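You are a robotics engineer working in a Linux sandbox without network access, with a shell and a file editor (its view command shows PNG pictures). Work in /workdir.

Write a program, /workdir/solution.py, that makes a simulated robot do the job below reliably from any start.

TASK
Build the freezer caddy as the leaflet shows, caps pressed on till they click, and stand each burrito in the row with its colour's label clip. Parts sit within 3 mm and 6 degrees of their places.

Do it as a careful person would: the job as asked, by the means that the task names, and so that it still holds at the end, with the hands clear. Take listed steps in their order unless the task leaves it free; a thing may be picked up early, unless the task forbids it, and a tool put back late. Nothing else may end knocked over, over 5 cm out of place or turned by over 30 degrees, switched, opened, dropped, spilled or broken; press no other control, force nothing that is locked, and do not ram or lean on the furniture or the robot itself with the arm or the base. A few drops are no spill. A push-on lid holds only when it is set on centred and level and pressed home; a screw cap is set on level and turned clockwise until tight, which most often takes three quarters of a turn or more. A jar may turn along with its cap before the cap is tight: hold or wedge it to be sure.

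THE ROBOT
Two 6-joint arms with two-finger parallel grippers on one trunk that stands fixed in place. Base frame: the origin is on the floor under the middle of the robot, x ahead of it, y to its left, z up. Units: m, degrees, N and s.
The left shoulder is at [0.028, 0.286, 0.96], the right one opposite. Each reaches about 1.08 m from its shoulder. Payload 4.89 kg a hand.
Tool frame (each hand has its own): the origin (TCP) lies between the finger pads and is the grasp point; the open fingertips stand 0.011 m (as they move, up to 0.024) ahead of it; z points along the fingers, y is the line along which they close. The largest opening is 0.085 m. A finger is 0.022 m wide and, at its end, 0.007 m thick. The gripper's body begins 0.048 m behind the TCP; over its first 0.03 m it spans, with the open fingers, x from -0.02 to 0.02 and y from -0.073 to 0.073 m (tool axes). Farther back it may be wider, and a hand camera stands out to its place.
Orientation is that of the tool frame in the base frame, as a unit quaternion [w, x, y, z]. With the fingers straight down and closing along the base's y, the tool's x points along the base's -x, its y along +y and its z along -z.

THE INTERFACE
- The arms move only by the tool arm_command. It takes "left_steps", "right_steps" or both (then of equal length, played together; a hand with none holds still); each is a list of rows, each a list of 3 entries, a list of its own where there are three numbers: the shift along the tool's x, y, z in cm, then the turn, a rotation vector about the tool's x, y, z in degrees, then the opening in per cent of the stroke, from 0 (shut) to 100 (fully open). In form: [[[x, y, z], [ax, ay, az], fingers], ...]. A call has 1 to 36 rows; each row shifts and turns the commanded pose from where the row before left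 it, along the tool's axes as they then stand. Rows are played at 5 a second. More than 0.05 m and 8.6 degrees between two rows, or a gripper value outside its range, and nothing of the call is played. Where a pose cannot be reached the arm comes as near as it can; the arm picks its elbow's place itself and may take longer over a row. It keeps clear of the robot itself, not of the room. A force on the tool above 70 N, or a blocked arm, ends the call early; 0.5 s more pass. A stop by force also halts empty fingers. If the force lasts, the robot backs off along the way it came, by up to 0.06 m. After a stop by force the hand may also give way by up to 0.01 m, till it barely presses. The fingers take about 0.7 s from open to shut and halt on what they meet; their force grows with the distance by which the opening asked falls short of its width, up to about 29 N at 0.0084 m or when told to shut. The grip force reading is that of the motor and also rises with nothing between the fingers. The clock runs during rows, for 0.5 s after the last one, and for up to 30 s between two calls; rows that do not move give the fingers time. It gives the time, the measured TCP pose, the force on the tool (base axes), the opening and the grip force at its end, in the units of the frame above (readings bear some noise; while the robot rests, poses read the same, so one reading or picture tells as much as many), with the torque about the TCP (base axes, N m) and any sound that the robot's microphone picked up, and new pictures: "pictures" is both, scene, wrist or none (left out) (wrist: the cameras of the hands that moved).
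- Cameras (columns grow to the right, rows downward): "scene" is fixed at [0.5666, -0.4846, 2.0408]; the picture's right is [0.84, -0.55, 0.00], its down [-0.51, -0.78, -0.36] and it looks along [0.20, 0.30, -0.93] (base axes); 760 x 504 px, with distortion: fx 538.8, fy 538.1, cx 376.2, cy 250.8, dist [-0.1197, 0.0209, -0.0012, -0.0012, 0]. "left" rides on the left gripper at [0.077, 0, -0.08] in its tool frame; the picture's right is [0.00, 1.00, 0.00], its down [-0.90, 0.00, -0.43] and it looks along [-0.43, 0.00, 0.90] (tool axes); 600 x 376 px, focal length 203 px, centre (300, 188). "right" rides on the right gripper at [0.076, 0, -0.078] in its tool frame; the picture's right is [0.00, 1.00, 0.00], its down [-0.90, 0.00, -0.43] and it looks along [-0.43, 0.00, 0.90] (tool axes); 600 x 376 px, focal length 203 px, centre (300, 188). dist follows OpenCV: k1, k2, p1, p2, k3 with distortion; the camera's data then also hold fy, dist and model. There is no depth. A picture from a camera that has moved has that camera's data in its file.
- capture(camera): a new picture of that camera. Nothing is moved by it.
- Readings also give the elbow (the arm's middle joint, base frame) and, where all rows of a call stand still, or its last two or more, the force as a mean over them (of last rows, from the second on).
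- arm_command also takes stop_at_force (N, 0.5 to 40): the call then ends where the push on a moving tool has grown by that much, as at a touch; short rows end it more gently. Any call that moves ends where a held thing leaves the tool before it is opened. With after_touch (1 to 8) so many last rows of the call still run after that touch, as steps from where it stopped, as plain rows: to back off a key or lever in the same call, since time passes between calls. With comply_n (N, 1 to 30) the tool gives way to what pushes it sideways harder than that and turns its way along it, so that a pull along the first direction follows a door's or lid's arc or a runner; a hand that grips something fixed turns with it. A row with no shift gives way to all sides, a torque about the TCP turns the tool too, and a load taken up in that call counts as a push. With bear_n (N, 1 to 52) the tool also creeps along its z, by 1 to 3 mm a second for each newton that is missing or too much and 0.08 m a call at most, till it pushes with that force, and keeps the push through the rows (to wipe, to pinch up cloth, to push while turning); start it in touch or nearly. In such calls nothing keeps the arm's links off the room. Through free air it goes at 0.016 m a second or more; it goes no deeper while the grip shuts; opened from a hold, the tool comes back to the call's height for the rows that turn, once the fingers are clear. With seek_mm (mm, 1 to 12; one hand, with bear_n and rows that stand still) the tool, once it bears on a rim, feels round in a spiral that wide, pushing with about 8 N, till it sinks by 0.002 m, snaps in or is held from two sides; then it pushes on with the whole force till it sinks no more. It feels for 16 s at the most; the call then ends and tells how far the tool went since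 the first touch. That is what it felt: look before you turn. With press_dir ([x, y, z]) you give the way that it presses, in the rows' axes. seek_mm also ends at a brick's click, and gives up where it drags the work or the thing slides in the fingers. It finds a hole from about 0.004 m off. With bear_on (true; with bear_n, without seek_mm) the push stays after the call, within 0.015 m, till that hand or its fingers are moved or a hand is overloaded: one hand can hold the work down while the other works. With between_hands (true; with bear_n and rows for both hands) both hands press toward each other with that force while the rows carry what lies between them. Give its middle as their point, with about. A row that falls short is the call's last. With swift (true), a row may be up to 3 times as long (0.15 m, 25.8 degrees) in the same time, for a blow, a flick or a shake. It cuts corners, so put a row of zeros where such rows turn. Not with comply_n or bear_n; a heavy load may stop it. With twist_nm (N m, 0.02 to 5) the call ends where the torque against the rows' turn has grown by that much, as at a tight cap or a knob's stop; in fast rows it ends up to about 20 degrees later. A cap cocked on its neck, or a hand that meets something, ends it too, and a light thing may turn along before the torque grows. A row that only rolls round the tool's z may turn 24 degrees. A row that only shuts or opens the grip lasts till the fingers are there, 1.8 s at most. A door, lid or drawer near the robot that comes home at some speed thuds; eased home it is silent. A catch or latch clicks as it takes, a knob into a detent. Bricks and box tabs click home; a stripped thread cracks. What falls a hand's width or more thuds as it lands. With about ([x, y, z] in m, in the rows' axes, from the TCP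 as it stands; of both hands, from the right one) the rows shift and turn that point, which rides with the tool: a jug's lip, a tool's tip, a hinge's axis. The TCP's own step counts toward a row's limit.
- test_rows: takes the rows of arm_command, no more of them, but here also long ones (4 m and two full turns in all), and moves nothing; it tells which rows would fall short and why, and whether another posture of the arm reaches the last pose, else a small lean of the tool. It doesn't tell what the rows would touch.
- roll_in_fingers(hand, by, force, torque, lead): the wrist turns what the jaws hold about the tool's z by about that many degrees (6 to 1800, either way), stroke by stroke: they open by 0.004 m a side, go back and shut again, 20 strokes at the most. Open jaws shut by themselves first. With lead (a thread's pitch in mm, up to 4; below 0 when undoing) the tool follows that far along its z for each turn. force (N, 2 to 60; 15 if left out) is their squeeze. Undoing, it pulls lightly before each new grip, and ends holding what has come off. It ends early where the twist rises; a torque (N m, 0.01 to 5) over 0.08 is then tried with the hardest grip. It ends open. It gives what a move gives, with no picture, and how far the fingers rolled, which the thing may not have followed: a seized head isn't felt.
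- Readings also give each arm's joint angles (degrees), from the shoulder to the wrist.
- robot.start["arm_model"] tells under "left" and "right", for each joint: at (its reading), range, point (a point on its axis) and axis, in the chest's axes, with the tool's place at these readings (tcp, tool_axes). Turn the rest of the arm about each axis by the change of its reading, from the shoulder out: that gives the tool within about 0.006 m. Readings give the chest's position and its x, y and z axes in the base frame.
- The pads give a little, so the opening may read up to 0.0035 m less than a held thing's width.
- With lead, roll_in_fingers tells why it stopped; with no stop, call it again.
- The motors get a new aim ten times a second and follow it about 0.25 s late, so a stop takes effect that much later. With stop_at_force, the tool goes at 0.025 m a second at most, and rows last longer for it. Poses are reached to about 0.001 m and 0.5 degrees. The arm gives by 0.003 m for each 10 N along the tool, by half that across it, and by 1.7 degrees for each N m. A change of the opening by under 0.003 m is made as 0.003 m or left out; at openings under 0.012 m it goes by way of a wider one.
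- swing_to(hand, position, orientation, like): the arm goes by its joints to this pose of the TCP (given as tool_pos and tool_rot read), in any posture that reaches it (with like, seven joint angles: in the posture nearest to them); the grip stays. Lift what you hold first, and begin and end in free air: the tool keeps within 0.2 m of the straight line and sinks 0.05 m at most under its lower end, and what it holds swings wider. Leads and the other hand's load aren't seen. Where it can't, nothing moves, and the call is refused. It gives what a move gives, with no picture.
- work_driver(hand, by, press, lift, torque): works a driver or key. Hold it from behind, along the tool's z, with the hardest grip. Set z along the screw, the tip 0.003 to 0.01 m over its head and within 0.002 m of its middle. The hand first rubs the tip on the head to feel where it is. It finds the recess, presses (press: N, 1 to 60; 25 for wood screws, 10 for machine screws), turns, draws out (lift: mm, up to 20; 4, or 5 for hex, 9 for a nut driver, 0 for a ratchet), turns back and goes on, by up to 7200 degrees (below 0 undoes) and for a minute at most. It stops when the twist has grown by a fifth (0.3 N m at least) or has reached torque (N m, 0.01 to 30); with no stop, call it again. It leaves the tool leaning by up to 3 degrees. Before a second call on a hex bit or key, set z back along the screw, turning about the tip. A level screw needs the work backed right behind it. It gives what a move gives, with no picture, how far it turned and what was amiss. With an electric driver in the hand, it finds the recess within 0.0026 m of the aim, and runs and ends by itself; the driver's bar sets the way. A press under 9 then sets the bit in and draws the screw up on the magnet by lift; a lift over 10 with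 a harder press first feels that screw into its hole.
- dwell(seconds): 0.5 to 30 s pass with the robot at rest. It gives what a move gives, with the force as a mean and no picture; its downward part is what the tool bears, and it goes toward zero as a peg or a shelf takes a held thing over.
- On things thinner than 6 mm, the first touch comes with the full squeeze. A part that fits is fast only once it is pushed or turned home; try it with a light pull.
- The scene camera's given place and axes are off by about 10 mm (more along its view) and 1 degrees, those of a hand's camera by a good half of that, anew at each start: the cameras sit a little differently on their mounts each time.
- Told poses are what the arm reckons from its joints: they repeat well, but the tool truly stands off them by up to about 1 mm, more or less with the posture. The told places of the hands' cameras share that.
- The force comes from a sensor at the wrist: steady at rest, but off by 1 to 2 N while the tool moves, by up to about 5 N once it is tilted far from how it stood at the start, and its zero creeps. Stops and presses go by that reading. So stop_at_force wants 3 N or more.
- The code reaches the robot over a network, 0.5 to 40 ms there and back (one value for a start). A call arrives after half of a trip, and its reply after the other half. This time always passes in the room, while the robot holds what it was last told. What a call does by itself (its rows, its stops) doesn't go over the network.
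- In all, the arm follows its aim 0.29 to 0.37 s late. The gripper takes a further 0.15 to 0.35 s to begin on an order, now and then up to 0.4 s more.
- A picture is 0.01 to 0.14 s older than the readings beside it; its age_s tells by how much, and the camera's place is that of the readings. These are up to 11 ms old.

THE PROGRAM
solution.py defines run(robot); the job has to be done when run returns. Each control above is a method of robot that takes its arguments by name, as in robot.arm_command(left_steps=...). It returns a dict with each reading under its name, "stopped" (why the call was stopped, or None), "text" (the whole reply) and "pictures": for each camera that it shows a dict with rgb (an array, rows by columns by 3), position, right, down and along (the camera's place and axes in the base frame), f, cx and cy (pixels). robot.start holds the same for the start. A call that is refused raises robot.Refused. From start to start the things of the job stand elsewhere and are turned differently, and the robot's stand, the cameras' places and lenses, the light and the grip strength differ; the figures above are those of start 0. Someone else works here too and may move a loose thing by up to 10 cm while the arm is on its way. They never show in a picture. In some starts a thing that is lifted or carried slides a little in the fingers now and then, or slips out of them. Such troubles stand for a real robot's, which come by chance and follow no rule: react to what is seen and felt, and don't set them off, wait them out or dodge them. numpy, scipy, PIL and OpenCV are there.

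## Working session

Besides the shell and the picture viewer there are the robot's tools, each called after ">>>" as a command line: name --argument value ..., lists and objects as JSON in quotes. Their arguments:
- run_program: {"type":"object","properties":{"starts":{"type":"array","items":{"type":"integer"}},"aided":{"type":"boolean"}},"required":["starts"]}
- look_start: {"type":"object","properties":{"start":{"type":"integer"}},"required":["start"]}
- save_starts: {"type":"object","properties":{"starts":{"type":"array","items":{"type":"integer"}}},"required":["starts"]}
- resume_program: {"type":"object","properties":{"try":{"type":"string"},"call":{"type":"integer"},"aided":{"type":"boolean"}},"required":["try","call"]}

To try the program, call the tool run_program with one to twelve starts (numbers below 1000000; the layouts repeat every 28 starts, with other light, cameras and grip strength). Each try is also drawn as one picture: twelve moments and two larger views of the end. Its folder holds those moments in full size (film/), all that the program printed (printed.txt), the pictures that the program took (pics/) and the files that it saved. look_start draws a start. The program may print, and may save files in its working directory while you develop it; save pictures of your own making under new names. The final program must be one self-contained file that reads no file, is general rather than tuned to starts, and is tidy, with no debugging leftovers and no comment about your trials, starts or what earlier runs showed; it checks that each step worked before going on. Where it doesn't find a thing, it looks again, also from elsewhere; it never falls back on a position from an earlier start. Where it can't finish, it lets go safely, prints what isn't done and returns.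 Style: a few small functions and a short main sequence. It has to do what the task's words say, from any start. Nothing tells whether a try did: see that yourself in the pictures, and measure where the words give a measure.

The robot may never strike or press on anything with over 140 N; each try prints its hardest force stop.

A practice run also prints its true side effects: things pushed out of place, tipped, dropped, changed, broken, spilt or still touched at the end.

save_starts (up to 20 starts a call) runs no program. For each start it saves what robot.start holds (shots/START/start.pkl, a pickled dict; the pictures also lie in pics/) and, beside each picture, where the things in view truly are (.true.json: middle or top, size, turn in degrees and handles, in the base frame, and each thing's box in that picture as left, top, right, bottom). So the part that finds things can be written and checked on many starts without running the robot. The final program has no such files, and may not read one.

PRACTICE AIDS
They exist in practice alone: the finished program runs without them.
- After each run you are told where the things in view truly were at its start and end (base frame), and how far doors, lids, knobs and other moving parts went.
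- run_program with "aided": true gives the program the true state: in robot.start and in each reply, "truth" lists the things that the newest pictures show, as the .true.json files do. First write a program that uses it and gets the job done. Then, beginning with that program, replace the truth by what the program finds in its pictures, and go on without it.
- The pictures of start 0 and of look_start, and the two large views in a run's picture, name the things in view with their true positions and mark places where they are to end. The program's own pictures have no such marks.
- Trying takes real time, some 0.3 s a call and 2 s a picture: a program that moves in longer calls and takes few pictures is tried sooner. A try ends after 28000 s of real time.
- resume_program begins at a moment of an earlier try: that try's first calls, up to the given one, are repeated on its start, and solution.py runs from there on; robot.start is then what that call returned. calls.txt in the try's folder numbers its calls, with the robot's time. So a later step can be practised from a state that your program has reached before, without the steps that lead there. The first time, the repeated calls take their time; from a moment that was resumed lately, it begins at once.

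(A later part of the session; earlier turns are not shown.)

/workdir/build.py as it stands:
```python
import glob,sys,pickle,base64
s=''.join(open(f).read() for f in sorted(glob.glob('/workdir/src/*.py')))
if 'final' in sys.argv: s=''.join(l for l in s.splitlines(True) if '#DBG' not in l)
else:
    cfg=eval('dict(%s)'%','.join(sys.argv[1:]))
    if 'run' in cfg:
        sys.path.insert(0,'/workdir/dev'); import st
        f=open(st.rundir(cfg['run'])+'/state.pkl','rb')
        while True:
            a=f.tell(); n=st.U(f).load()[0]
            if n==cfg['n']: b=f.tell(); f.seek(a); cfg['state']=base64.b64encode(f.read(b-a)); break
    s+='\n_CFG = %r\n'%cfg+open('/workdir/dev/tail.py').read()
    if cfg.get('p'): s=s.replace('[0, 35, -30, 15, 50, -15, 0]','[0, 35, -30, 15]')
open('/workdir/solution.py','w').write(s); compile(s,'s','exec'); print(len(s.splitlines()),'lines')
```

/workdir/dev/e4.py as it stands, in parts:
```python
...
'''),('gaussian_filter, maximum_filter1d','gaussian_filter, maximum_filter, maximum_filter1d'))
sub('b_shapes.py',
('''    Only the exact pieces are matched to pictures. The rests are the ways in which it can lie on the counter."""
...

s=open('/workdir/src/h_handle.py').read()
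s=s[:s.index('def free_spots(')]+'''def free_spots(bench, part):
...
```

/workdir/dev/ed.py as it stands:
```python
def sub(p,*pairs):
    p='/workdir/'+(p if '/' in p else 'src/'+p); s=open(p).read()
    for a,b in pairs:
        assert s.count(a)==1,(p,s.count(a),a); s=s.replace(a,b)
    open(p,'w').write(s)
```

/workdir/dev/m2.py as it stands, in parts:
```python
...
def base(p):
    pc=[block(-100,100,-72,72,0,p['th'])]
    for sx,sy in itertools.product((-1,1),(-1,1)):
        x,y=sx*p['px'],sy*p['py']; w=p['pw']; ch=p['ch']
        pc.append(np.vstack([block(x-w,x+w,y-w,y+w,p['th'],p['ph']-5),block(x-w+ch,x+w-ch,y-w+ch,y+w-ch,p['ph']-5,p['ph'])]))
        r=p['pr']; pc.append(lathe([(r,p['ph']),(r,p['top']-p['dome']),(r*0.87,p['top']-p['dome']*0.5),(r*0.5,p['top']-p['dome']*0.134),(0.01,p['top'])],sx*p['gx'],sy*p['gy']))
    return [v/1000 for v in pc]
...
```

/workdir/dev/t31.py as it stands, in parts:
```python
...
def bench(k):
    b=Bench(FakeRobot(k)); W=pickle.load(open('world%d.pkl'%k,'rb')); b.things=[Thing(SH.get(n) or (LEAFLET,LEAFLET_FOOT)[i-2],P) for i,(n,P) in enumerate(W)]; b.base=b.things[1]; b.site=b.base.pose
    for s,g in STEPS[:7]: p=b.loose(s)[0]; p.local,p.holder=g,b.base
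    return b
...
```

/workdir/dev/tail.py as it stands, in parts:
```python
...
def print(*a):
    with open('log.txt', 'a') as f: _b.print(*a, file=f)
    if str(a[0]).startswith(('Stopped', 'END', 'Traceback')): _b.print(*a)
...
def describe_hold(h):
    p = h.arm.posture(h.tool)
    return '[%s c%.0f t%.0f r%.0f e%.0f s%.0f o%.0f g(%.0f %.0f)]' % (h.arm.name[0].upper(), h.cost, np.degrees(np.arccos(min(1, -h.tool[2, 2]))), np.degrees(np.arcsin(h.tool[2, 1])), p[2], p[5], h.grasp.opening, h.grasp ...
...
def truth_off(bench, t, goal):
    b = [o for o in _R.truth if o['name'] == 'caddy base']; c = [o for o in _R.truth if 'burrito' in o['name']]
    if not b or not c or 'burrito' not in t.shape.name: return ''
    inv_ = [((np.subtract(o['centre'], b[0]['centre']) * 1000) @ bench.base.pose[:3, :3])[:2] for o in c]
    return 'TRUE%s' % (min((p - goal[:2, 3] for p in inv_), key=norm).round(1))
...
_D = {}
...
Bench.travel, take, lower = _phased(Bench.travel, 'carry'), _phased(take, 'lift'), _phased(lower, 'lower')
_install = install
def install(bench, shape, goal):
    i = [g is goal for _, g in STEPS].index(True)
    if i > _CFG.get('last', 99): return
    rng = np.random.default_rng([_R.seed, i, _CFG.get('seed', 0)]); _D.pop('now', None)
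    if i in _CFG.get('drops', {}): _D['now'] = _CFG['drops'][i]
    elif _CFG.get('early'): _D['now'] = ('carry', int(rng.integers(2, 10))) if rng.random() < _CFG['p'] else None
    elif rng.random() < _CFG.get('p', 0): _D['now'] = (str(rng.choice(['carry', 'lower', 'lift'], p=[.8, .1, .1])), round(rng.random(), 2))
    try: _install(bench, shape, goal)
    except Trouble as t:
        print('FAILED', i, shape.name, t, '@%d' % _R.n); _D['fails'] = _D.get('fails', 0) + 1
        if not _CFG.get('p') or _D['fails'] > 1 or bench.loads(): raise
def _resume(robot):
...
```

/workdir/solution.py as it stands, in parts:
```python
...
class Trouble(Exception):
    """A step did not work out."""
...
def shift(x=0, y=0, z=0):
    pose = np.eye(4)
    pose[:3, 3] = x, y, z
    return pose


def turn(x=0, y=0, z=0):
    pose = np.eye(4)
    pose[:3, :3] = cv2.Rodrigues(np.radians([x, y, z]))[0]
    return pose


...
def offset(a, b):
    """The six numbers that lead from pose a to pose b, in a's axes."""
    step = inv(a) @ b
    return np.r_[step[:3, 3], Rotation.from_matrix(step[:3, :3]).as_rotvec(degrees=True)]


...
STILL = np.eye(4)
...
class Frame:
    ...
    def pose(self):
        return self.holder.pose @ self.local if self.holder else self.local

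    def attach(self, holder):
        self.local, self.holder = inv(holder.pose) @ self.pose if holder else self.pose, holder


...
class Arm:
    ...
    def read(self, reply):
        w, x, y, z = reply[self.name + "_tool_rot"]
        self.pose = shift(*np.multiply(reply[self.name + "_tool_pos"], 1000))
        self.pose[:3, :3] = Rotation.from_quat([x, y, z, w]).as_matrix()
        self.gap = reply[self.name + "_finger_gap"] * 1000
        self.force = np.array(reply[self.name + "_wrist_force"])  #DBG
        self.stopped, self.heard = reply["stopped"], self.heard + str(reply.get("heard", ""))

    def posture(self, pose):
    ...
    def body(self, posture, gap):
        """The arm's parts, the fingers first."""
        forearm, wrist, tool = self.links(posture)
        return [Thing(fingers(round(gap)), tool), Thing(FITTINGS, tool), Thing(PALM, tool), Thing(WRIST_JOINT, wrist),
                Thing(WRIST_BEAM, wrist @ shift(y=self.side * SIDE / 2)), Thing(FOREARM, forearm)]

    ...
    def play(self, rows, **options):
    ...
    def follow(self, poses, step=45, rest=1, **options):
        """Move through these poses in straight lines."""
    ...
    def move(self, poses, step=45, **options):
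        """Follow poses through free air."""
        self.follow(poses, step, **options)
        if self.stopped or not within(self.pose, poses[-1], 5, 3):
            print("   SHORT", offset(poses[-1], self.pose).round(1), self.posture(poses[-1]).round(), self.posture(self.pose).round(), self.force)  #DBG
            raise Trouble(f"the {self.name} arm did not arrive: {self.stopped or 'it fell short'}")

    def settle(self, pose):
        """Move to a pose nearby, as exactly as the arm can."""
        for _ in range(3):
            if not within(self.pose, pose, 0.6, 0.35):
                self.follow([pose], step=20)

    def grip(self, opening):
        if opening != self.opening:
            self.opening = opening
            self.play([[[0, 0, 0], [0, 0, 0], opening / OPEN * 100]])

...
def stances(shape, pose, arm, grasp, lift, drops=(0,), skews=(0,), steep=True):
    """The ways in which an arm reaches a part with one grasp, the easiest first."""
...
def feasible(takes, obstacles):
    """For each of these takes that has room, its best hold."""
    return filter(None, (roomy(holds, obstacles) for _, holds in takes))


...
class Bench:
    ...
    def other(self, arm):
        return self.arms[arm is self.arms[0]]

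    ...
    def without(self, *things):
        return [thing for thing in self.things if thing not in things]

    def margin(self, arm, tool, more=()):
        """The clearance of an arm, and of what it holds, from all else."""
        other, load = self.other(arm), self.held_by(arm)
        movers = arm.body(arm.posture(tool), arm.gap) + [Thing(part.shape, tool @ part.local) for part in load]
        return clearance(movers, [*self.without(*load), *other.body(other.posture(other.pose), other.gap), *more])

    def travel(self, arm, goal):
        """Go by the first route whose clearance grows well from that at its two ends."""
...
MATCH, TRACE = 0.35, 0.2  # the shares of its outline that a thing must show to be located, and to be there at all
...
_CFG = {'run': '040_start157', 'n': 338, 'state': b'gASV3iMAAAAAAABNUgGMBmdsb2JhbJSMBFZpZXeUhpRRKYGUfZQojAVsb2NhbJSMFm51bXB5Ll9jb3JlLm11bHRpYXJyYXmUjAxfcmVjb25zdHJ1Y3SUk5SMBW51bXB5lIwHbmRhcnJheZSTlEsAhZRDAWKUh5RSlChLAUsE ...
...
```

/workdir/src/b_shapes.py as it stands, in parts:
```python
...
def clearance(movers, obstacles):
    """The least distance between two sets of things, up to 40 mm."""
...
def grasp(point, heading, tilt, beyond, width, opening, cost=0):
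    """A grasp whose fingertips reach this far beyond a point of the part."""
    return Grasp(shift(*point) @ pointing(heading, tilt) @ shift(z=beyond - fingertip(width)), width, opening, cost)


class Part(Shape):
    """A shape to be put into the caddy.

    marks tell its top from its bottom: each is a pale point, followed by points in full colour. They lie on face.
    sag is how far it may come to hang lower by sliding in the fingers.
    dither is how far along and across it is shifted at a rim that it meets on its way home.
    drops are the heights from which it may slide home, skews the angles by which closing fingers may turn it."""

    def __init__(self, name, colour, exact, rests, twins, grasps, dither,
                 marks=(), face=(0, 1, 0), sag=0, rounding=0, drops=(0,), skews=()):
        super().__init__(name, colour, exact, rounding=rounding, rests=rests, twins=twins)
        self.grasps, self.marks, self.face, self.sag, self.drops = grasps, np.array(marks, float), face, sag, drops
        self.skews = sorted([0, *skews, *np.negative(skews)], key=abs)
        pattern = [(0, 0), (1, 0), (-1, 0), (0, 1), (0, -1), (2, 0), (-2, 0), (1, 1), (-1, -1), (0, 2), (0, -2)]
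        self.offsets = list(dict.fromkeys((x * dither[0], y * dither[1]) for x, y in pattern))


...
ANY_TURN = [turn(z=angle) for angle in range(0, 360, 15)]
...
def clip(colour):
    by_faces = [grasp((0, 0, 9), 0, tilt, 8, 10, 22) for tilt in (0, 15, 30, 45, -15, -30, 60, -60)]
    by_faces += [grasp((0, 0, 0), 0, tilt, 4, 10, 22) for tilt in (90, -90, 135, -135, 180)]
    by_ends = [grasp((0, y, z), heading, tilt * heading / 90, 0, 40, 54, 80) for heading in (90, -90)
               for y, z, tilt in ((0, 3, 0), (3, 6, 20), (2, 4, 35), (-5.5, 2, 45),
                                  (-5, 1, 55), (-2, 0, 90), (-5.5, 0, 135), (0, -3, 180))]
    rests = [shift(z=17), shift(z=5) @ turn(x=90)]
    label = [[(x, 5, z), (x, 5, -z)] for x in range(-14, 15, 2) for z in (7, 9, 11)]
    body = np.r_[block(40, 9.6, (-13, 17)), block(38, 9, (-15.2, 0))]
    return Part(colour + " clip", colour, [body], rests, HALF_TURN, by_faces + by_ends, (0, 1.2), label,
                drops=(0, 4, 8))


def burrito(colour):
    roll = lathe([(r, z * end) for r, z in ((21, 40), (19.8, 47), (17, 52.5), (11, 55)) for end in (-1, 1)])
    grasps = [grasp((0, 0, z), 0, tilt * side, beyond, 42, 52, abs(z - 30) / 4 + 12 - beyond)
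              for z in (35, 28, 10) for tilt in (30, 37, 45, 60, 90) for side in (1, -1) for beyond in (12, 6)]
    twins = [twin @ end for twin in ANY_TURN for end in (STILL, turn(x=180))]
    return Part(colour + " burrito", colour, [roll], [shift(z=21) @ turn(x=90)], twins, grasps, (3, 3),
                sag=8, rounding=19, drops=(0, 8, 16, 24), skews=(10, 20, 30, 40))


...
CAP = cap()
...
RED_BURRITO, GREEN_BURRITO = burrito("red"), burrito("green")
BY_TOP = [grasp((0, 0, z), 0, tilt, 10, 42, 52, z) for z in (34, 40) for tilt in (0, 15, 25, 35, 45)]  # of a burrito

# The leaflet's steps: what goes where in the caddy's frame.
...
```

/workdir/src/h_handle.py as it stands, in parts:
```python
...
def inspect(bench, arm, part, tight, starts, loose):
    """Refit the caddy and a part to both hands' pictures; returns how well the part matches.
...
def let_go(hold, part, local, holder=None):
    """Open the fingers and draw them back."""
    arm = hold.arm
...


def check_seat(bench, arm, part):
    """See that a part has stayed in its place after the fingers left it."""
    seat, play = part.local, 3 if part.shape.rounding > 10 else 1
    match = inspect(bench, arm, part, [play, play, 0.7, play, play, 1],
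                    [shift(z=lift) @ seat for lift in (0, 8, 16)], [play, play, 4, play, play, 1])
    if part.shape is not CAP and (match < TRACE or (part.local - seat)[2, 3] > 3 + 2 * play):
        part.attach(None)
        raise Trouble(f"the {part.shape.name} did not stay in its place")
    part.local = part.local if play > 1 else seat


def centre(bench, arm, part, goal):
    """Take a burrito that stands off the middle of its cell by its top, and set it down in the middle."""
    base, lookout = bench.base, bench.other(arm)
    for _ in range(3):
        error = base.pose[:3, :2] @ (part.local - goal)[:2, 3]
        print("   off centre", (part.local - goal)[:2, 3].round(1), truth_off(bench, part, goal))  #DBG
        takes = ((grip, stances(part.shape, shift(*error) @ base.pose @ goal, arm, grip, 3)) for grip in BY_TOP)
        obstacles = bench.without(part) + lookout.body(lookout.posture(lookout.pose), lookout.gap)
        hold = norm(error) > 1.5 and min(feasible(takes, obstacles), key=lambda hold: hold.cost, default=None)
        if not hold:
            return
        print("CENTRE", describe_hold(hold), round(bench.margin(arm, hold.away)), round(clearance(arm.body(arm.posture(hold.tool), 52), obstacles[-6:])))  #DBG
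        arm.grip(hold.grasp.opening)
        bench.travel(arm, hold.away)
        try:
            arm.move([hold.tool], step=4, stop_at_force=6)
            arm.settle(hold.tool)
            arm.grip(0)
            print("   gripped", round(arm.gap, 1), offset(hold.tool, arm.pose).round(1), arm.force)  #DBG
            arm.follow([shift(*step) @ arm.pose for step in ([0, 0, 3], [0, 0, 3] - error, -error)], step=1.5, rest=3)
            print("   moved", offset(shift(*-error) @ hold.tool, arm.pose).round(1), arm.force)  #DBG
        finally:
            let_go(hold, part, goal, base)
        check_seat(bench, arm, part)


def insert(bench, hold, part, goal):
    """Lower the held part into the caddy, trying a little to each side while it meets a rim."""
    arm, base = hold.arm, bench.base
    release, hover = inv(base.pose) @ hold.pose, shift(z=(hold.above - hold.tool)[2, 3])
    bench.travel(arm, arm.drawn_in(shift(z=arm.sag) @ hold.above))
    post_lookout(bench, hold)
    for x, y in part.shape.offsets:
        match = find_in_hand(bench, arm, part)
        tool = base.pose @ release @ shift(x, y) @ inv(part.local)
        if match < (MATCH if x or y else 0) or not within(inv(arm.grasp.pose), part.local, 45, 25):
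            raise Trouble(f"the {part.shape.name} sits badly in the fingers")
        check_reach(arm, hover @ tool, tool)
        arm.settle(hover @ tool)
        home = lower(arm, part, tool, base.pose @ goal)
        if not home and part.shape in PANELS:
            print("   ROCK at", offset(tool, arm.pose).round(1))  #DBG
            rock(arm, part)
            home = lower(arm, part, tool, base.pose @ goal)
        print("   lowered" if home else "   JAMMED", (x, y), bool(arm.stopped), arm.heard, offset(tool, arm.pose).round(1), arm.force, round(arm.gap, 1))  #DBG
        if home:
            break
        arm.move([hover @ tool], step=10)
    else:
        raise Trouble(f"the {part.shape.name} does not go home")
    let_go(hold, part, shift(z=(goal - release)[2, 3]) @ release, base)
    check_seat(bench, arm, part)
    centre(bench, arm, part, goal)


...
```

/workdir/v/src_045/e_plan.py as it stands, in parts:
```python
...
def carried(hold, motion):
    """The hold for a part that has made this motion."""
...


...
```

```bash
cd /workdir && grep -n "rounding [<>]" src/*.py && python - <<'EOF'
import sys; sys.path.insert(0,'/workdir/dev')
from ed import sub
sub('b_shapes.py',
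('''BY_TOP = [grasp((0, 0, z), 0, tilt, 10, 42, 52, z) for z in (34, 40) for tilt in (0, 15, 25, 35, 45)]  # of a burrito
''',''),
('''    drops are the heights from which it may slide home, skews the angles by which closing fingers may turn it."""
''','''    drops are the heights from which it may slide home, skews the angles by which closing fingers may turn it.
    play is how far it may stand off its place along the caddy's x and y; it is then set right by a grasp by_top."""
'''),
('''                 marks=(), face=(0, 1, 0), sag=0, rounding=0, drops=(0,), skews=()):
''','''                 marks=(), face=(0, 1, 0), sag=0, rounding=0, drops=(0,), skews=(), play=(0, 0), by_top=()):
'''),
('''        self.skews = sorted([0, *skews, *np.negative(skews)], key=abs)
''','''        self.skews, self.play, self.by_top = sorted([0, *skews, *np.negative(skews)], key=abs), play, by_top
'''),
('''    by_faces = [grasp((0, 0, 9), 0, tilt, 8, 10, 22) for tilt in (0, 15, 30, 45, -15, -30, 60, -60)]
    by_faces += [grasp((0, 0, 0), 0, tilt, 4, 10, 22) for tilt in (90, -90, 135, -135, 180)]
''','''    by_top = [grasp((0, 0, 9), 0, tilt, 8, 10, 22) for tilt in (0, 15, 30, 45, -15, -30, 60, -60)]
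    by_faces = by_top + [grasp((0, 0, 0), 0, tilt, 4, 10, 22) for tilt in (90, -90, 135, -135, 180)]
'''),
('''                drops=(0, 4, 8))
''','''                drops=(0, 4, 8), play=(3, 0), by_top=by_top)
'''),
('''    twins = [twin @ end for twin in ANY_TURN for end in (STILL, turn(x=180))]
''','''    by_top = [grasp((0, 0, z), 0, tilt, 10, 42, 52, z) for z in (34, 40) for tilt in (0, 15, 25, 35, 45)]
    twins = [twin @ end for twin in ANY_TURN for end in (STILL, turn(x=180))]
'''),
('''skews=(10, 20, 30, 40))
''','''skews=(10, 20, 30, 40), play=(3, 3), by_top=by_top)
'''))
s=open('src/h_handle.py').read()
a=s.index('def check_seat('); b=s.index('def insert(')
s=s[:a]+'''def check_seat(bench, arm, part):
    """See that a part has stayed in its place after the fingers left it, and where it stands within its play."""
    seat, (along, across) = part.local, np.maximum(part.shape.play, 1)
    match = inspect(bench, arm, part, [along, across, 0.7, 0.7, 0.7, 1],
                    [shift(z=lift) @ seat for lift in (0, 8, 16)], [along, across, 4, across, across, 1])
    x, y, z = (part.local - seat)[:3, 3]
    if part.shape is not CAP and (match < TRACE or z > 3 + 2 * across):
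        part.attach(None)
        raise Trouble(f"the {part.shape.name} did not stay in its place")
    part.local = shift(*np.sign(part.shape.play) * [x, y]) @ seat


def centre(bench, arm, part, goal):
    """While a part stands off the middle of its play, take it by its top and set it down in the middle."""
    lookout = bench.other(arm)
    obstacles = bench.without(part) + lookout.body(lookout.posture(lookout.pose), lookout.gap)
    for _ in range(3):
        way = bench.base.pose[:3, :2] @ (goal - part.local)[:2, 3]
        print("   off centre", (part.local - goal)[:2, 3].round(1), truth_off(bench, part, goal))  #DBG
        takes = ((grip, stances(part.shape, part.pose, arm, grip, 3)) for grip in part.shape.by_top)
        hold = norm(way) > 1.5 and min(feasible(takes, obstacles), key=lambda hold: hold.cost, default=None)
        if not hold:
            return
        print("CENTRE", describe_hold(hold), round(bench.margin(arm, hold.away)), round(clearance(arm.body(arm.posture(hold.tool), 52), obstacles[-6:])))  #DBG
        arm.grip(hold.grasp.opening)
        bench.travel(arm, hold.away)
        try:
            arm.move([hold.tool], step=4, stop_at_force=6)
            arm.settle(hold.tool)
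            arm.grip(0)
            print("   gripped", round(arm.gap, 1), offset(hold.tool, arm.pose).round(1), arm.force)  #DBG
            arm.follow([shift(*step) @ arm.pose for step in ([0, 0, 3], way + [0, 0, 3], way)], step=1.5, rest=3)
            print("   moved", offset(shift(*way) @ hold.tool, arm.pose).round(1), arm.force)  #DBG
        finally:
            let_go(hold, part, goal, bench.base)
        check_seat(bench, arm, part)


'''+s[b:]
open('src/h_handle.py','w').write(s)
t=open('/workdir/dev/tail.py').read()
t=t.replace("c = [o for o in _R.truth if 'burrito' in o['name']]\n    if not b or not c or 'burrito' not in t.shape.name: return ''","c = [o for o in _R.truth if t.shape.name.split()[-1] in o['name']]\n    if not b or not c: return ''")
open('/workdir/dev/tail.py','w').write(t)
EOF
grep -n "marks\b" src/*.py | head; python build.py && grep -n "def truth_off" -A5 solution.py
```

```text
src/f_bench.py:31:        return [part for part in self.held_by(self.base) if part.shape.rounding < 10]
src/h_handle.py:98:    swing, twist = 6 if part.shape.radius > 40 else 0.4, 4 if part.shape.rounding > 10 else 0.3
src/h_handle.py:131:    seat, play = part.local, 3 if part.shape.rounding > 10 else 1
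src/b_shapes.py:109:    marks tell its top from its bottom: each is a pale point, followed by points in full colour. They lie on face.
src/b_shapes.py:116:                 marks=(), face=(0, 1, 0), sag=0, rounding=0, drops=(0,), skews=(), play=(0, 0), by_top=()):
src/b_shapes.py:118:        self.grasps, self.marks, self.face, self.sag, self.drops = grasps, np.array(marks, float), face, sag, drops
src/b_shapes.py:143:    marks = [[(x + aside, 1, z) for aside in (0, -7, 7)]
src/b_shapes.py:146:                from_top + from_below + from_ends + at_corners + by_edges, (2, 1.5), marks, sag=25, skews=(3, 6))
src/g_survey.py:52:    """The pose of a part, turned so that its marks are where the pictures show them, and in doubt upright."""
src/g_survey.py:57:        pale, *beside = sample(view.channel(shape.colour), view.project(pose, shape.marks)).T
src/g_survey.py:104:        if shape is not RACK and len(shape.marks) and (anyhow or best.pose[2, 2] < 0.5) and not best.holder:
1831 lines
1771:def truth_off(bench, t, goal):
1772-    b = [o for o in _R.truth if o['name'] == 'caddy base']; c = [o for o in _R.truth if t.shape.name.split()[-1] in o['name']]
1773-    if not b or not c: return ''
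1774-    inv_ = [((np.subtract(o['centre'], b[0]['centre']) * 1000) @ bench.base.pose[:3, :3])[:2] for o in c]
1775-    return 'TRUE%s' % (min((p - goal[:2, 3] for p in inv_), key=norm).round(1))
1776-class _P(_pickle.Pickler):
```

```bash
cd /workdir && python - <<'EOF'
t=open('/workdir/dev/tail.py').read()
t=t.replace("_install = install\n",'''_install = install
_insert, _let_go = insert, let_go
def insert(bench, hold, part, goal):
    _D['goal'] = None
    if _CFG.get('off') and any(part.shape.play):
        rng = np.random.default_rng([_R.seed, _R.n]); d = rng.choice([-1, 1]) * _CFG['off'] if 'clip' in part.shape.name else 0
        e = np.array([d, 0]) if d else rng.uniform(-1.5, 1.5, 2); print('   OFFSET', e.round(1))
        hold = carried(hold, shift(*bench.base.pose[:3, :2] @ e)); _D['goal'] = goal
    _insert(bench, hold, part, goal)
def let_go(hold, part, local, holder=None):
    _let_go(hold, part, _D['goal'] if holder and _D.get('goal') is not None else local, holder)
''',1)
open('/workdir/dev/tail.py','w').write(t)
EOF
python build.py off=3.5
```

```text
1841 lines
```

>>> run_program --starts '[181,193,194,173,183]' --aided true

```text
start 181: the program ran to its end; ended at 1313 s after 515 calls; force stops 0; side effects: none; picture: runs/047_start181/film.png
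truly, at the start (base frame, m): caddy base middle [0.81, -0.026, 0.951], turned -72.0 degrees; side panel middle [0.723, 0.182, 0.948], turned -72.0 degrees; end panel middle [0.627, 0.152, 0.948], turned -72.0 degrees; short divider middle [0.813, -0.261, 0.948], turned -72.0 degrees; side panel middle [0.77, 0.198, 0.948], turned -72.0 degrees; end panel middle [0.675, 0.167, 0.948], turned -72.0 degrees; short divider middle [0.86, -0.246, 0.948], turned -72.0 degrees; long divider middle [0.908, -0.231, 0.948], turned -72.0 degrees; label clip middle [1.01, -0.226, 0.927], turned -47.0 degrees; frozen burrito middle [0.573, 0.313, 0.931], turned 14.0 degrees; frozen burrito middle [0.646, 0.336, 0.931], turned 19.0 degrees; frozen burrito middle [0.854, 0.351, 0.931], turned 38.0 degrees; label clip middle [0.698, -0.137, 0.927], turned -125.0 degrees; frozen burrito middle [0.815, -0.439, 0.931], turned 13.0 degrees; frozen burrito middle [0.887, -0.416, 0.931], turned -161.0 degrees; frozen burrito middle [1.008, -0.412, 0.931], turned 171.0 degrees
truly, at the end (base frame, m): caddy base middle [0.81, -0.026, 0.951], turned -73.0 degrees; side panel middle [0.863, -0.01, 0.952], turned -73.0 degrees; end panel middle [0.834, -0.107, 0.952], turned -163.0 degrees; short divider middle [0.801, 0.001, 0.952], turned 17.0 degrees; side panel middle [0.755, -0.043, 0.952], turned -73.0 degrees; end panel middle [0.785, 0.054, 0.952], turned 17.0 degrees; short divider middle [0.817, -0.052, 0.952], turned 17.0 degrees; long divider middle [0.809, -0.026, 0.952], turned 107.0 degrees; label clip middle [0.756, -0.044, 0.983], turned -73.0 degrees; frozen burrito middle [0.8, -0.088, 0.977], turned 17.0 degrees; frozen burrito middle [0.784, -0.034, 0.977], turned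 -27.0 degrees; frozen burrito middle [0.767, 0.018, 0.977], turned -43.0 degrees; label clip middle [0.863, -0.01, 0.983], turned 107.0 degrees; frozen burrito middle [0.82, 0.036, 0.977], turned 17.0 degrees; frozen burrito middle [0.835, -0.017, 0.977], turned 47.0 degrees; frozen burrito middle [0.852, -0.071, 0.977], turned 34.0 degrees
END calls 515 time 1312.8 cpu 144 MB 528 longest 24

start 193: the program ran to its end; ended at 1271 s after 502 calls; force stops 0; side effects: none; picture: runs/047_start193/film.png
truly, at the start (base frame, m): caddy base middle [0.846, -0.061, 0.951], turned -72.0 degrees; side panel middle [0.758, 0.147, 0.948], turned -72.0 degrees; end panel middle [0.663, 0.117, 0.948], turned -72.0 degrees; short divider middle [0.848, -0.297, 0.948], turned -72.0 degrees; side panel middle [0.806, 0.162, 0.948], turned -72.0 degrees; end panel middle [0.71, 0.132, 0.948], turned -72.0 degrees; short divider middle [0.896, -0.281, 0.948], turned -72.0 degrees; long divider middle [0.943, -0.266, 0.948], turned -72.0 degrees; label clip middle [0.746, -0.283, 0.927], turned 63.0 degrees; frozen burrito middle [0.62, 0.258, 0.931], turned 16.0 degrees; frozen burrito middle [0.681, 0.301, 0.931], turned 19.0 degrees; frozen burrito middle [0.846, 0.331, 0.931], turned 57.0 degrees; label clip middle [0.716, -0.144, 0.927], turned 138.0 degrees; frozen burrito middle [0.853, -0.482, 0.931], turned 10.0 degrees; frozen burrito middle [0.923, -0.451, 0.931], turned -161.0 degrees; frozen burrito middle [1.057, -0.387, 0.931], turned -161.0 degrees
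truly, at the end (base frame, m): caddy base middle [0.846, -0.061, 0.951], turned -72.0 degrees; side panel middle [0.9, -0.044, 0.952], turned -72.0 degrees; end panel middle [0.82, 0.019, 0.952], turned -162.0 degrees; short divider middle [0.837, -0.034, 0.952], turned 18.0 degrees; side panel middle [0.792, -0.079, 0.952], turned -72.0 degrees; end panel middle [0.871, -0.141, 0.952], turned -162.0 degrees; short divider middle [0.854, -0.087, 0.952], turned 18.0 degrees; long divider middle [0.846, -0.061, 0.952], turned 107.0 degrees; label clip middle [0.792, -0.078, 0.983], turned -72.0 degrees; frozen burrito middle [0.836, -0.124, 0.977], turned 2.0 degrees; frozen burrito middle [0.82, -0.07, 0.977], turned -26.0 degrees; frozen burrito middle [0.804, -0.018, 0.977], turned -88.0 degrees; label clip middle [0.9, -0.044, 0.983], turned 108.0 degrees; frozen burrito middle [0.872, -0.053, 0.977], turned 63.0 degrees; frozen burrito middle [0.856, -0.001, 0.977], turned 17.0 degrees; frozen burrito middle [0.89, -0.106, 0.977], turned 61.0 degrees
END calls 502 time 1270.7 cpu 139 MB 496 longest 24

start 194: the program ran to its end; ended at 1305 s after 511 calls; force stops 0; side effects: none; picture: runs/047_start194/film.png
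truly, at the start (base frame, m): caddy base middle [0.775, 0.08, 0.951], turned -72.0 degrees; side panel middle [0.687, 0.288, 0.948], turned -72.0 degrees; end panel middle [0.592, 0.258, 0.948], turned -72.0 degrees; short divider middle [0.777, -0.155, 0.948], turned -72.0 degrees; side panel middle [0.735, 0.304, 0.948], turned -72.0 degrees; end panel middle [0.64, 0.273, 0.948], turned -72.0 degrees; short divider middle [0.825, -0.14, 0.948], turned -72.0 degrees; long divider middle [0.872, -0.125, 0.948], turned -72.0 degrees; label clip middle [0.968, -0.104, 0.927], turned 158.0 degrees; frozen burrito middle [0.547, 0.405, 0.931], turned 13.0 degrees; frozen burrito middle [0.611, 0.442, 0.931], turned 19.0 degrees; frozen burrito middle [0.827, 0.448, 0.931], turned 38.0 degrees; label clip middle [0.694, -0.112, 0.927], turned -72.0 degrees; frozen burrito middle [0.782, -0.335, 0.931], turned 15.0 degrees; frozen burrito middle [0.864, -0.322, 0.931], turned -152.0 degrees; frozen burrito middle [1.014, -0.262, 0.931], turned -146.0 degrees
truly, at the end (base frame, m): caddy base middle [0.775, 0.08, 0.951], turned -72.0 degrees; side panel middle [0.829, 0.097, 0.952], turned -72.0 degrees; end panel middle [0.801, 0.0, 0.952], turned -162.0 degrees; short divider middle [0.767, 0.106, 0.952], turned 18.0 degrees; side panel middle [0.721, 0.062, 0.952], turned -72.0 degrees; end panel middle [0.75, 0.16, 0.952], turned 18.0 degrees; short divider middle [0.784, 0.052, 0.952], turned 18.0 degrees; long divider middle [0.775, 0.079, 0.952], turned -72.0 degrees; label clip middle [0.721, 0.062, 0.983], turned -72.0 degrees; frozen burrito middle [0.749, 0.071, 0.977], turned -28.0 degrees; frozen burrito middle [0.767, 0.019, 0.977], turned 21.0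 degrees; frozen burrito middle [0.731, 0.124, 0.977], turned -42.0 degrees; frozen burrito middle [0.784, 0.141, 0.977], turned 34.0 degrees; frozen burrito middle [0.801, 0.089, 0.977], turned 64.0 degrees; frozen burrito middle [0.816, 0.035, 0.977], turned 63.0 degrees; post cap middle [0.746, -0.02, 0.992], turned -176.0 degrees
END calls 511 time 1305.1 cpu 150 MB 530 longest 24

start 173: the program ran to its end; ended at 1466 s after 579 calls; force stops 0; side effects: none; picture: runs/047_start173/film.png
truly, at the start (base frame, m): caddy base middle [0.81, -0.026, 0.951], turned -72.0 degrees; side panel middle [0.723, 0.182, 0.948], turned -72.0 degrees; end panel middle [0.627, 0.152, 0.948], turned -72.0 degrees; short divider middle [0.813, -0.261, 0.948], turned -72.0 degrees; side panel middle [0.77, 0.198, 0.948], turned -72.0 degrees; end panel middle [0.675, 0.167, 0.948], turned -72.0 degrees; short divider middle [0.86, -0.246, 0.948], turned -72.0 degrees; long divider middle [0.908, -0.231, 0.948], turned -72.0 degrees; label clip middle [0.721, -0.305, 0.927], turned 128.0 degrees; frozen burrito middle [0.573, 0.313, 0.931], turned 14.0 degrees; frozen burrito middle [0.646, 0.336, 0.931], turned 19.0 degrees; frozen burrito middle [0.829, 0.293, 0.931], turned 58.0 degrees; label clip middle [0.883, -0.516, 0.927], turned 168.0 degrees; frozen burrito middle [0.815, -0.439, 0.931], turned 13.0 degrees; frozen burrito middle [0.887, -0.416, 0.931], turned -161.0 degrees; frozen burrito middle [0.973, -0.374, 0.931], turned 165.0 degrees
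truly, at the end (base frame, m): caddy base middle [0.811, -0.025, 0.951], turned -72.0 degrees; side panel middle [0.864, -0.007, 0.952], turned -72.0 degrees; end panel middle [0.835, -0.105, 0.952], turned -162.0 degrees; short divider middle [0.802, 0.002, 0.952], turned 18.0 degrees; side panel middle [0.757, -0.042, 0.952], turned -72.0 degrees; end panel middle [0.785, 0.056, 0.952], turned 18.0 degrees; short divider middle [0.819, -0.051, 0.952], turned 17.0 degrees; long divider middle [0.81, -0.024, 0.952], turned 107.0 degrees; label clip middle [0.756, -0.042, 0.983], turned -72.0 degrees; frozen burrito middle [0.801, -0.087, 0.977], turned 16.0 degrees; frozen burrito middle [0.783, -0.034, 0.977], turned -27.0 degrees; frozen burrito middle [0.767, 0.021, 0.977], turned -86.0 degrees; label clip middle [0.864, -0.008, 0.983], turned 108.0 degrees; frozen burrito middle [0.818, 0.036, 0.977], turned 18.0 degrees; frozen burrito middle [0.836, -0.016, 0.977], turned 62.0 degrees; frozen burrito middle [0.854, -0.07, 0.977], turned -28.0 degrees
END calls 579 time 1466.5 cpu 161 MB 529 longest 24

start 183: the program ran to its end; ended at 1636 s after 597 calls; force stops 0; side effects: none; picture: runs/047_start183/film.png
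truly, at the start (base frame, m): caddy base middle [0.81, -0.026, 0.951], turned -72.0 degrees; side panel middle [0.723, 0.182, 0.948], turned -72.0 degrees; end panel middle [0.627, 0.152, 0.948], turned -72.0 degrees; short divider middle [0.813, -0.261, 0.948], turned -72.0 degrees; side panel middle [0.77, 0.198, 0.948], turned -72.0 degrees; end panel middle [0.675, 0.167, 0.948], turned -72.0 degrees; short divider middle [0.86, -0.246, 0.948], turned -72.0 degrees; long divider middle [0.908, -0.231, 0.948], turned -72.0 degrees; label clip middle [0.728, -0.133, 0.915], turned 105.0 degrees; frozen burrito middle [0.573, 0.313, 0.931], turned 14.0 degrees; frozen burrito middle [0.646, 0.336, 0.931], turned 19.0 degrees; frozen burrito middle [0.809, 0.373, 0.931], turned -8.0 degrees; label clip middle [0.743, -0.356, 0.927], turned -73.0 degrees; frozen burrito middle [0.815, -0.447, 0.931], turned 11.0 degrees; frozen burrito middle [0.887, -0.416, 0.931], turned -161.0 degrees; frozen burrito middle [1.072, -0.333, 0.931], turned -129.0 degrees
truly, at the end (base frame, m): caddy base middle [0.809, -0.025, 0.951], turned -72.0 degrees; side panel middle [0.863, -0.008, 0.952], turned -72.0 degrees; end panel middle [0.835, -0.105, 0.952], turned -162.0 degrees; short divider middle [0.801, 0.002, 0.952], turned 18.0 degrees; side panel middle [0.755, -0.043, 0.952], turned -72.0 degrees; end panel middle [0.784, 0.055, 0.952], turned 18.0 degrees; short divider middle [0.818, -0.051, 0.952], turned 18.0 degrees; long divider middle [0.809, -0.025, 0.952], turned 108.0 degrees; label clip middle [0.755, -0.043, 0.983], turned -72.0 degrees; frozen burrito middle [0.765, 0.019, 0.977], turned -28.0 degrees; frozen burrito middle [0.784, -0.035, 0.977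], turned -27.0 degrees; frozen burrito middle [0.8, -0.087, 0.977], turned 18.0 degrees; label clip middle [0.863, -0.009, 0.983], turned -72.0 degrees; frozen burrito middle [0.82, 0.036, 0.977], turned 19.0 degrees; frozen burrito middle [0.836, -0.016, 0.977], turned 63.0 degrees; frozen burrito middle [0.852, -0.069, 0.977], turned 49.0 degrees
END calls 597 time 1635.7 cpu 206 MB 626 longest 26
```

```bash
cd /workdir; for r in runs/047_*; do echo "== $r"; grep "TROUBLE\|STOPPED\|HEARD\|SHORT\|Traceback" $r/log.txt | cut -c1-160; awk '/^red clip @/{p=1} p' $r/log.txt | grep "off centre\|CENTRE\|^red\|^green\|moved" | cut -c1-72 | sed 's/@.*//' | tr '\n' ' ' | sed 's/\(red \|green \)/\n\1/g; s/  */ /g; s/off centre/|/g'; echo; done
```

```text
== runs/047_start173

red clip | [2.8 0. ] TRUE[ 2.2 -0.3] CENTRE [R c8 t0 r0 e50 s89 o22 g(-0 25)] 37 35 moved [ 0.2 0. -0.1 -0.2 -0.1 -0.2] [-0.2 -0.4 -0.1] | [-0.2 0. ] TRUE[-0.1 -0.6] 
green clip | [-2.4 0. ] TRUE[-2.1 0.3] CENTRE [L c16 t15 r0 e24 s-56 o22 g(-4 25)] 40 40 moved [ 0.4 0.4 -0.4 0. 0. 0. ] [ 1.5 -0.2 0.6] | [-0.5 0. ] TRUE[-0.2 -0.3] 
red burrito | [ 3.2 -4.5] TRUE[ 2.7 -5.2] CENTRE [L c40 t15 r0 e35 s-33 o52 g(-3 46)] 40 40 moved [ 0.1 -0.3 -0.2 0.1 0.2 -0.2] [ 1.5 0.8 -2.8] | [ 0.5 -0.6] TRUE[ 0.1 -0.2] 
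red burrito | [ 1.3 -0.9] TRUE[ 0.5 -0.5] CENTRE [L c46 t15 r0 e52 s-5 o52 g(-3 52)] 40 27 moved [ 0. 0. -0.7 -0. -0.3 0.2] [ 1.8 1.2 -0.1] | [-0.6 1.9] TRUE[-0.2 0.8] CENTRE [L c46 t15 r0 e52 s-5 o52 g(-3 52)] 40 30 moved [ 1.1 -0.2 0.7 -0.5 -0. -0.1] [ 1.8 1.1 -2.3] | [0.3 0.1] TRUE[ 0.1 -1.4] 
red burrito | [ 0.3 -2. ] TRUE[ 2.4 -2.3] CENTRE [L c34 t0 r0 e42 s-7 o52 g(-0 46)] 40 40 moved [ 0.1 -0.8 -0.5 0.1 -0.5 -0.2] [0.8 0.5 0.9] | [1.8 0.2] TRUE[1.1 0.3] CENTRE [L c34 t0 r0 e41 s-7 o52 g(-0 46)] 40 40 moved [-0.4 -0.3 -0.4 0.1 0.1 -0.1] [ 0.7 0.3 -0.3] | [-0. -0.4] TRUE[-1.2 -0. ] 
green burrito | [-2. 2.4] TRUE[-2.4 -0.3] CENTRE [R c38 t15 r0 e40 s-5 o52 g(-3 46)] 40 40 moved [ 0.9 -0.6 0. -0.1 0.2 -0.2] [-0.3 0.2 -0.8] | [0.6 0.4] TRUE[-0. -2.9] 
green burrito | [ 0.3 -2. ] TRUE[ 0.5 -3. ] CENTRE [R c46 t15 r0 e41 s46 o52 g(-3 52)] 40 40 moved [ 0.2 0.3 -0.2 0.4 0. 0.2] [-0.8 0. -0.3] | [2.1 0.3] TRUE[ 0.8 -2.1] CENTRE [R c46 t15 r0 e40 s46 o52 g(-3 52)] 40 40 moved [-0.5 -0.2 -0.7 -0. -0.3 -0.2] [-0.3 0.1 1.9] | [-0.2 0.3] TRUE[-1.1 -1.5] 
green burrito | [ 2.1 -0.8] TRUE[ 1.4 -2. ] CENTRE [R c40 t15 r0 e39 s-44 o52 g(-3 46)] 40 40 moved [-0.2 0.4 -0.3 -0.1 0.1 0.4] [-0.9 -0.5 -1. ] | [0.7 0.2] TRUE[-0.2 -0.5] 
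== runs/047_start181

red clip | [-4.9 0. ] TRUE[-4.1 -1.3] CENTRE [R c8 t0 r0 e50 s88 o22 g(-0 25)] 35 34 moved [ 0.4 -0.6 -0.5 -0.3 -0. 0. ] [ 0.6 -0.1 0.8] | [0.9 0. ] TRUE[ 1.4 -0.9] 
green clip | [-3.7 0. ] TRUE[-3. -0.7] CENTRE [L c16 t15 r0 e24 s-56 o22 g(-4 25)] 40 40 moved [-0.1 -0.4 0.1 0.1 0.1 -0.1] [0.4 0. 0.8] | [-0.4 0. ] TRUE[ 0.2 -0.6] 
red burrito | [ 5.1 -2.9] TRUE[ 5.6 -3.3] CENTRE [L c40 t15 r0 e29 s-49 o52 g(-3 46)] 40 40 moved [-0.3 -0.5 0.4 0.3 0.1 0.2] [ 0.4 -0.7 0.2] | [ 0.7 -0.1] TRUE[0.3 0.2] 
red burrito | [0.6 0.7] TRUE[0.1 0.8] 
red burrito | [ 2.5 -0.6] TRUE[ 3.4 -1. ] CENTRE [L c34 t0 r0 e40 s-8 o52 g(-0 46)] 40 39 moved [-0.1 0.1 0.3 0.1 0.2 0. ] [-0.1 -0.3 2.3] | [ 0.6 -1.6] TRUE[ 0.2 -1. ] CENTRE [L c34 t0 r0 e42 s-8 o52 g(-0 46)] 40 40 moved [-0.1 -0.2 -0.3 0.1 0.2 0.1] [-0.6 -0.1 1.4] | [0.1 0.8] TRUE[ 1.4 -0.4] 
green burrito | [-0.5 1.2] TRUE[-0.4 -0.4] 
green burrito | [-0.6 1.4] TRUE[-1.8 0.7] CENTRE [R c46 t15 r0 e40 s45 o52 g(-3 52)] 40 40 moved [ 0.2 0.1 -0. -0.3 -0.1 0.1] [ 0.7 -0.2 0.5] | [-0.2 0.8] TRUE[-1.3 -1.5] 
green burrito | [-0.3 0.2] TRUE[-0.7 -1. ] 
== runs/047_start183
TROUBLE the cap is not where it was @275

red clip | [-4. 0.] TRUE[-3.6 -0.6] CENTRE [R c8 t0 r0 e50 s89 o22 g(-0 25)] 34 38 moved [-0.5 0.9 0.1 0.2 0.1 0. ] [0.1 0.3 0.9] | [-0.9 0. ] TRUE[-0.4 -0.6] 
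green clip | [3.8 0. ] TRUE[5.4 0. ] CENTRE [L c17 t30 r0 e46 s-56 o22 g(-8 23)] 40 40 moved [-0. 0.1 0.4 -0.2 -0.1 0.1] [2. 0.7 1.2] | [0.4 0. ] TRUE[1.4 0.3] 
red burrito | [ 1.6 -0.6] TRUE[1.2 0.1] CENTRE [L c39 t15 r0 e35 s-33 o52 g(-3 46)] 40 40 moved [-0.6 0.4 -0.3 0.2 -0. 0.1] [1.2 0.9 1.3] | [-0.2 -0.1] TRUE[0.4 0.6] 
red burrito | [1.1 0.9] TRUE[1.9 1.1] 
red burrito | [1.7 0.3] TRUE[1.9 0.3] CENTRE [L c34 t0 r0 e41 s-7 o52 g(-0 46)] 40 40 moved [-0. -0.9 0.3 -0. -0.1 0.4] [0.8 0.9 0.4] | [0.4 0.4] TRUE[ 0.6 -0.4] 
green burrito | [0.9 1.2] TRUE[1.2 1. ] 
green burrito | [-0.5 1.1] TRUE[-0.3 0.5] 
green burrito | [-1.9 -0.4] TRUE[-3.2 -0.8] CENTRE [R c45 t15 r0 e43 s50 o52 g(-3 46)] 40 40 moved [ 0.1 0.1 -0.2 -0.3 0. -0. ] [-0.4 1.2 0.5] | [0.9 0.6] TRUE[-0.9 -0.6] 
== runs/047_start193

red clip | [3.3 0. ] TRUE[ 2.8 -0.6] CENTRE [R c8 t0 r0 e45 s-87 o22 g(-0 25)] 40 40 moved [ 0.4 0.5 0.1 0.3 -0.2 -0.1] [ 0.9 0.2 -0.2] | [0.2 0. ] TRUE[-0.3 -0.6] 
green clip | [3.3 0. ] TRUE[3.6 0.6] CENTRE [L c21 t30 r0 e25 s-54 o22 g(-8 23)] 40 40 moved [ 0.1 0.1 -0.7 -0.1 0.2 -0.1] [ 2. -1.1 0.8] | [0.1 0. ] TRUE[0.4 0.6] 
red burrito | [ 1.4 -0.1] TRUE[ 0.9 -0.8] 
red burrito | [-0.7 0.6] TRUE[0.6 0.5] 
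red burrito | [0.6 0.7] TRUE[2.2 1.1] 
green burrito | [-0.8 2. ] TRUE[-0.1 3.5] CENTRE [R c38 t15 r0 e35 s-2 o52 g(-3 46)] 40 40 moved [-0.2 -0.6 0.1 0.1 -0.1 0. ] [ 0.4 -0.3 -0.1] | [1.5 2.7] TRUE[1.3 1.2] CENTRE [R c38 t15 r0 e35 s-1 o52 g(-3 46)] 40 40 moved [ 0.5 0.5 0.3 -0.1 -0.1 0.4] [ 0.2 -0.4 2.2] | [-2.2 0.5] TRUE[-0.2 -0.4] CENTRE [R c38 t15 r0 e36 s-2 o52 g(-3 46)] 40 40 moved [-0.4 -0.9 0.1 -0.4 0.1 -0.2] [ 0.2 -0.1 -0.8] 
green burrito | [-3.5 -0.3] TRUE[-3.1 -1.8] CENTRE [R c48 t15 r0 e33 s49 o52 g(-3 46)] 40 40 moved [-0.5 -0.3 0.3 -0.2 0.1 -0. ] [-0.4 0.2 -0.2] | [-0. 0.3] TRUE[ 0.3 -0.8] 
green burrito | [0.3 0.7] TRUE[0.4 0. ] 
== runs/047_start194

red clip | [3. 0.] TRUE[3.5 0. ] CENTRE [R c8 t0 r0 e41 s82 o22 g(-0 25)] 36 36 moved [-0.4 0.1 -0.3 -0.1 0.1 0.4] [-0.5 0.3 -0.1] | [-0.3 0. ] TRUE[-0.4 0.3] 
green clip | [-3.2 0. ] TRUE[-2.7 0.6] CENTRE [L c7 t0 r0 e36 s-59 o22 g(-0 25)] 40 40 moved [-0.5 -0.3 -0.8 -0. -0.3 0.2] [ 0. -0.1 0.4] | [0.3 0. ] TRUE[1.3 0.3] 
red burrito | [0.9 1.1] TRUE[0.8 2.3] 
red burrito | [ 3.4 -1. ] TRUE[ 3.4 -0.4] CENTRE [L c40 t0 r0 e53 s-10 o52 g(-0 52)] 38 28 moved [ 0.5 -0.3 -0.1 0.1 -0.2 0. ] [-1.1 -0.3 0.5] | [-0.7 0.6] TRUE[0.6 0.5] 
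red burrito | [ 0.1 -0.6] TRUE[ 0.6 -0.4] 
green burrito | [-0.2 -1.3] TRUE[ 0.9 -0.3] 
green burrito | [ 0.1 -1.7] TRUE[ 0.2 -1.8] CENTRE [R c46 t15 r0 e32 s39 o52 g(-3 52)] 40 40 moved [-0.2 -0. -0.3 0.2 0. 0.2] [-1. 0. 1.1] | [0.7 0.8] TRUE[-0.4 -0.5] 
green burrito | [ 0.6 -1.3] TRUE[-0.5 -3. ] 
```

```bash
cd /workdir && python - <<'EOF'
import sys; sys.path.insert(0,'/workdir/dev')
from ed import sub
sub('h_handle.py',
('''    for _ in range(3):
        way = bench.base.pose''','''    for tolerance in (1.5, 2.3, 2.3):
        way = bench.base.pose'''),
('norm(way) > 1.5 and','norm(way) > tolerance and'))
EOF
python build.py final && python dev/lint.py; awk 'length>120' solution.py | wc -l; cp solution.py v/final_3.py; cp -r src v/src_048; diff v/final_2.py solution.py
```

```text
1690 lines
unused ['_']
long fit 33
occupancy ['layer', 'layer']
long insert 25
long outline 28
1690 lines 160 functions
0
218c218,219
<     drops are the heights from which it may slide home, skews the angles by which closing fingers may turn it."""
---
>     drops are the heights from which it may slide home, skews the angles by which closing fingers may turn it.
>     play is how far it may stand off its place along the caddy's x and y; it is then set right by a grasp by_top."""
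221c222
<                  marks=(), face=(0, 1, 0), sag=0, rounding=0, drops=(0,), skews=()):
---
>                  marks=(), face=(0, 1, 0), sag=0, rounding=0, drops=(0,), skews=(), play=(0, 0), by_top=()):
224c225
<         self.skews = sorted([0, *skews, *np.negative(skews)], key=abs)
---
>         self.skews, self.play, self.by_top = sorted([0, *skews, *np.negative(skews)], key=abs), play, by_top
265,266c266,267
<     by_faces = [grasp((0, 0, 9), 0, tilt, 8, 10, 22) for tilt in (0, 15, 30, 45, -15, -30, 60, -60)]
<     by_faces += [grasp((0, 0, 0), 0, tilt, 4, 10, 22) for tilt in (90, -90, 135, -135, 180)]
---
>     by_top = [grasp((0, 0, 9), 0, tilt, 8, 10, 22) for tilt in (0, 15, 30, 45, -15, -30, 60, -60)]
>     by_faces = by_top + [grasp((0, 0, 0), 0, tilt, 4, 10, 22) for tilt in (90, -90, 135, -135, 180)]
274c275
<                 drops=(0, 4, 8))
---
>                 drops=(0, 4, 8), play=(3, 0), by_top=by_top)
280a282
>     by_top = [grasp((0, 0, z), 0, tilt, 10, 42, 52, z) for z in (34, 40) for tilt in (0, 15, 25, 35, 45)]
283c285
<                 sag=8, rounding=19, drops=(0, 8, 16, 24), skews=(10, 20, 30, 40))
---
>                 sag=8, rounding=19, drops=(0, 8, 16, 24), skews=(10, 20, 30, 40), play=(3, 3), by_top=by_top)
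1393,1397c1395,1400
<     """See that a part has stayed in its place after the fingers left it."""
<     seat, play = part.local, 3 if part.shape.rounding > 10 else 1
<     match = inspect(bench, arm, part, [play, play, 0.7, play, play, 1],
<                     [shift(z=lift) @ seat for lift in (0, 8, 16)], [play, play, 4, play, play, 1])
<     if part.shape is not CAP and (match < TRACE or (part.local - seat)[2, 3] > 3 + 2 * play):
---
>     """See that a part has stayed in its place after the fingers left it, and where it stands within its play."""
>     seat, (along, across) = part.local, np.maximum(part.shape.play, 1)
>     match = inspect(bench, arm, part, [along, across, 0.7, 0.7, 0.7, 1],
>                     [shift(z=lift) @ seat for lift in (0, 8, 16)], [along, across, 4, across, across, 1])
>     x, y, z = (part.local - seat)[:3, 3]
>     if part.shape is not CAP and (match < TRACE or z > 3 + 2 * across):
1400c1403,1425
<     part.local = part.local if play > 1 else seat
---
>     part.local = shift(*np.sign(part.shape.play) * [x, y]) @ seat
> 
> 
> def centre(bench, arm, part, goal):
>     """While a part stands off the middle of its play, take it by its top and set it down in the middle."""
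>     lookout = bench.other(arm)
>     obstacles = bench.without(part) + lookout.body(lookout.posture(lookout.pose), lookout.gap)
>     for tolerance in (1.5, 2.3, 2.3):
>         way = bench.base.pose[:3, :2] @ (goal - part.local)[:2, 3]
>         takes = ((grip, stances(part.shape, part.pose, arm, grip, 3)) for grip in part.shape.by_top)
>         hold = norm(way) > tolerance and min(feasible(takes, obstacles), key=lambda hold: hold.cost, default=None)
>         if not hold:
>             return
>         arm.grip(hold.grasp.opening)
>         bench.travel(arm, hold.away)
>         try:
>             arm.move([hold.tool], step=4, stop_at_force=6)
>             arm.settle(hold.tool)
>             arm.grip(0)
>             arm.follow([shift(*step) @ arm.pose for step in ([0, 0, 3], way + [0, 0, 3], way)], step=1.5, rest=3)
>         finally:
>             let_go(hold, part, goal, bench.base)
>         check_seat(bench, arm, part)
1426a1452
>     centre(bench, arm, part, goal)
```

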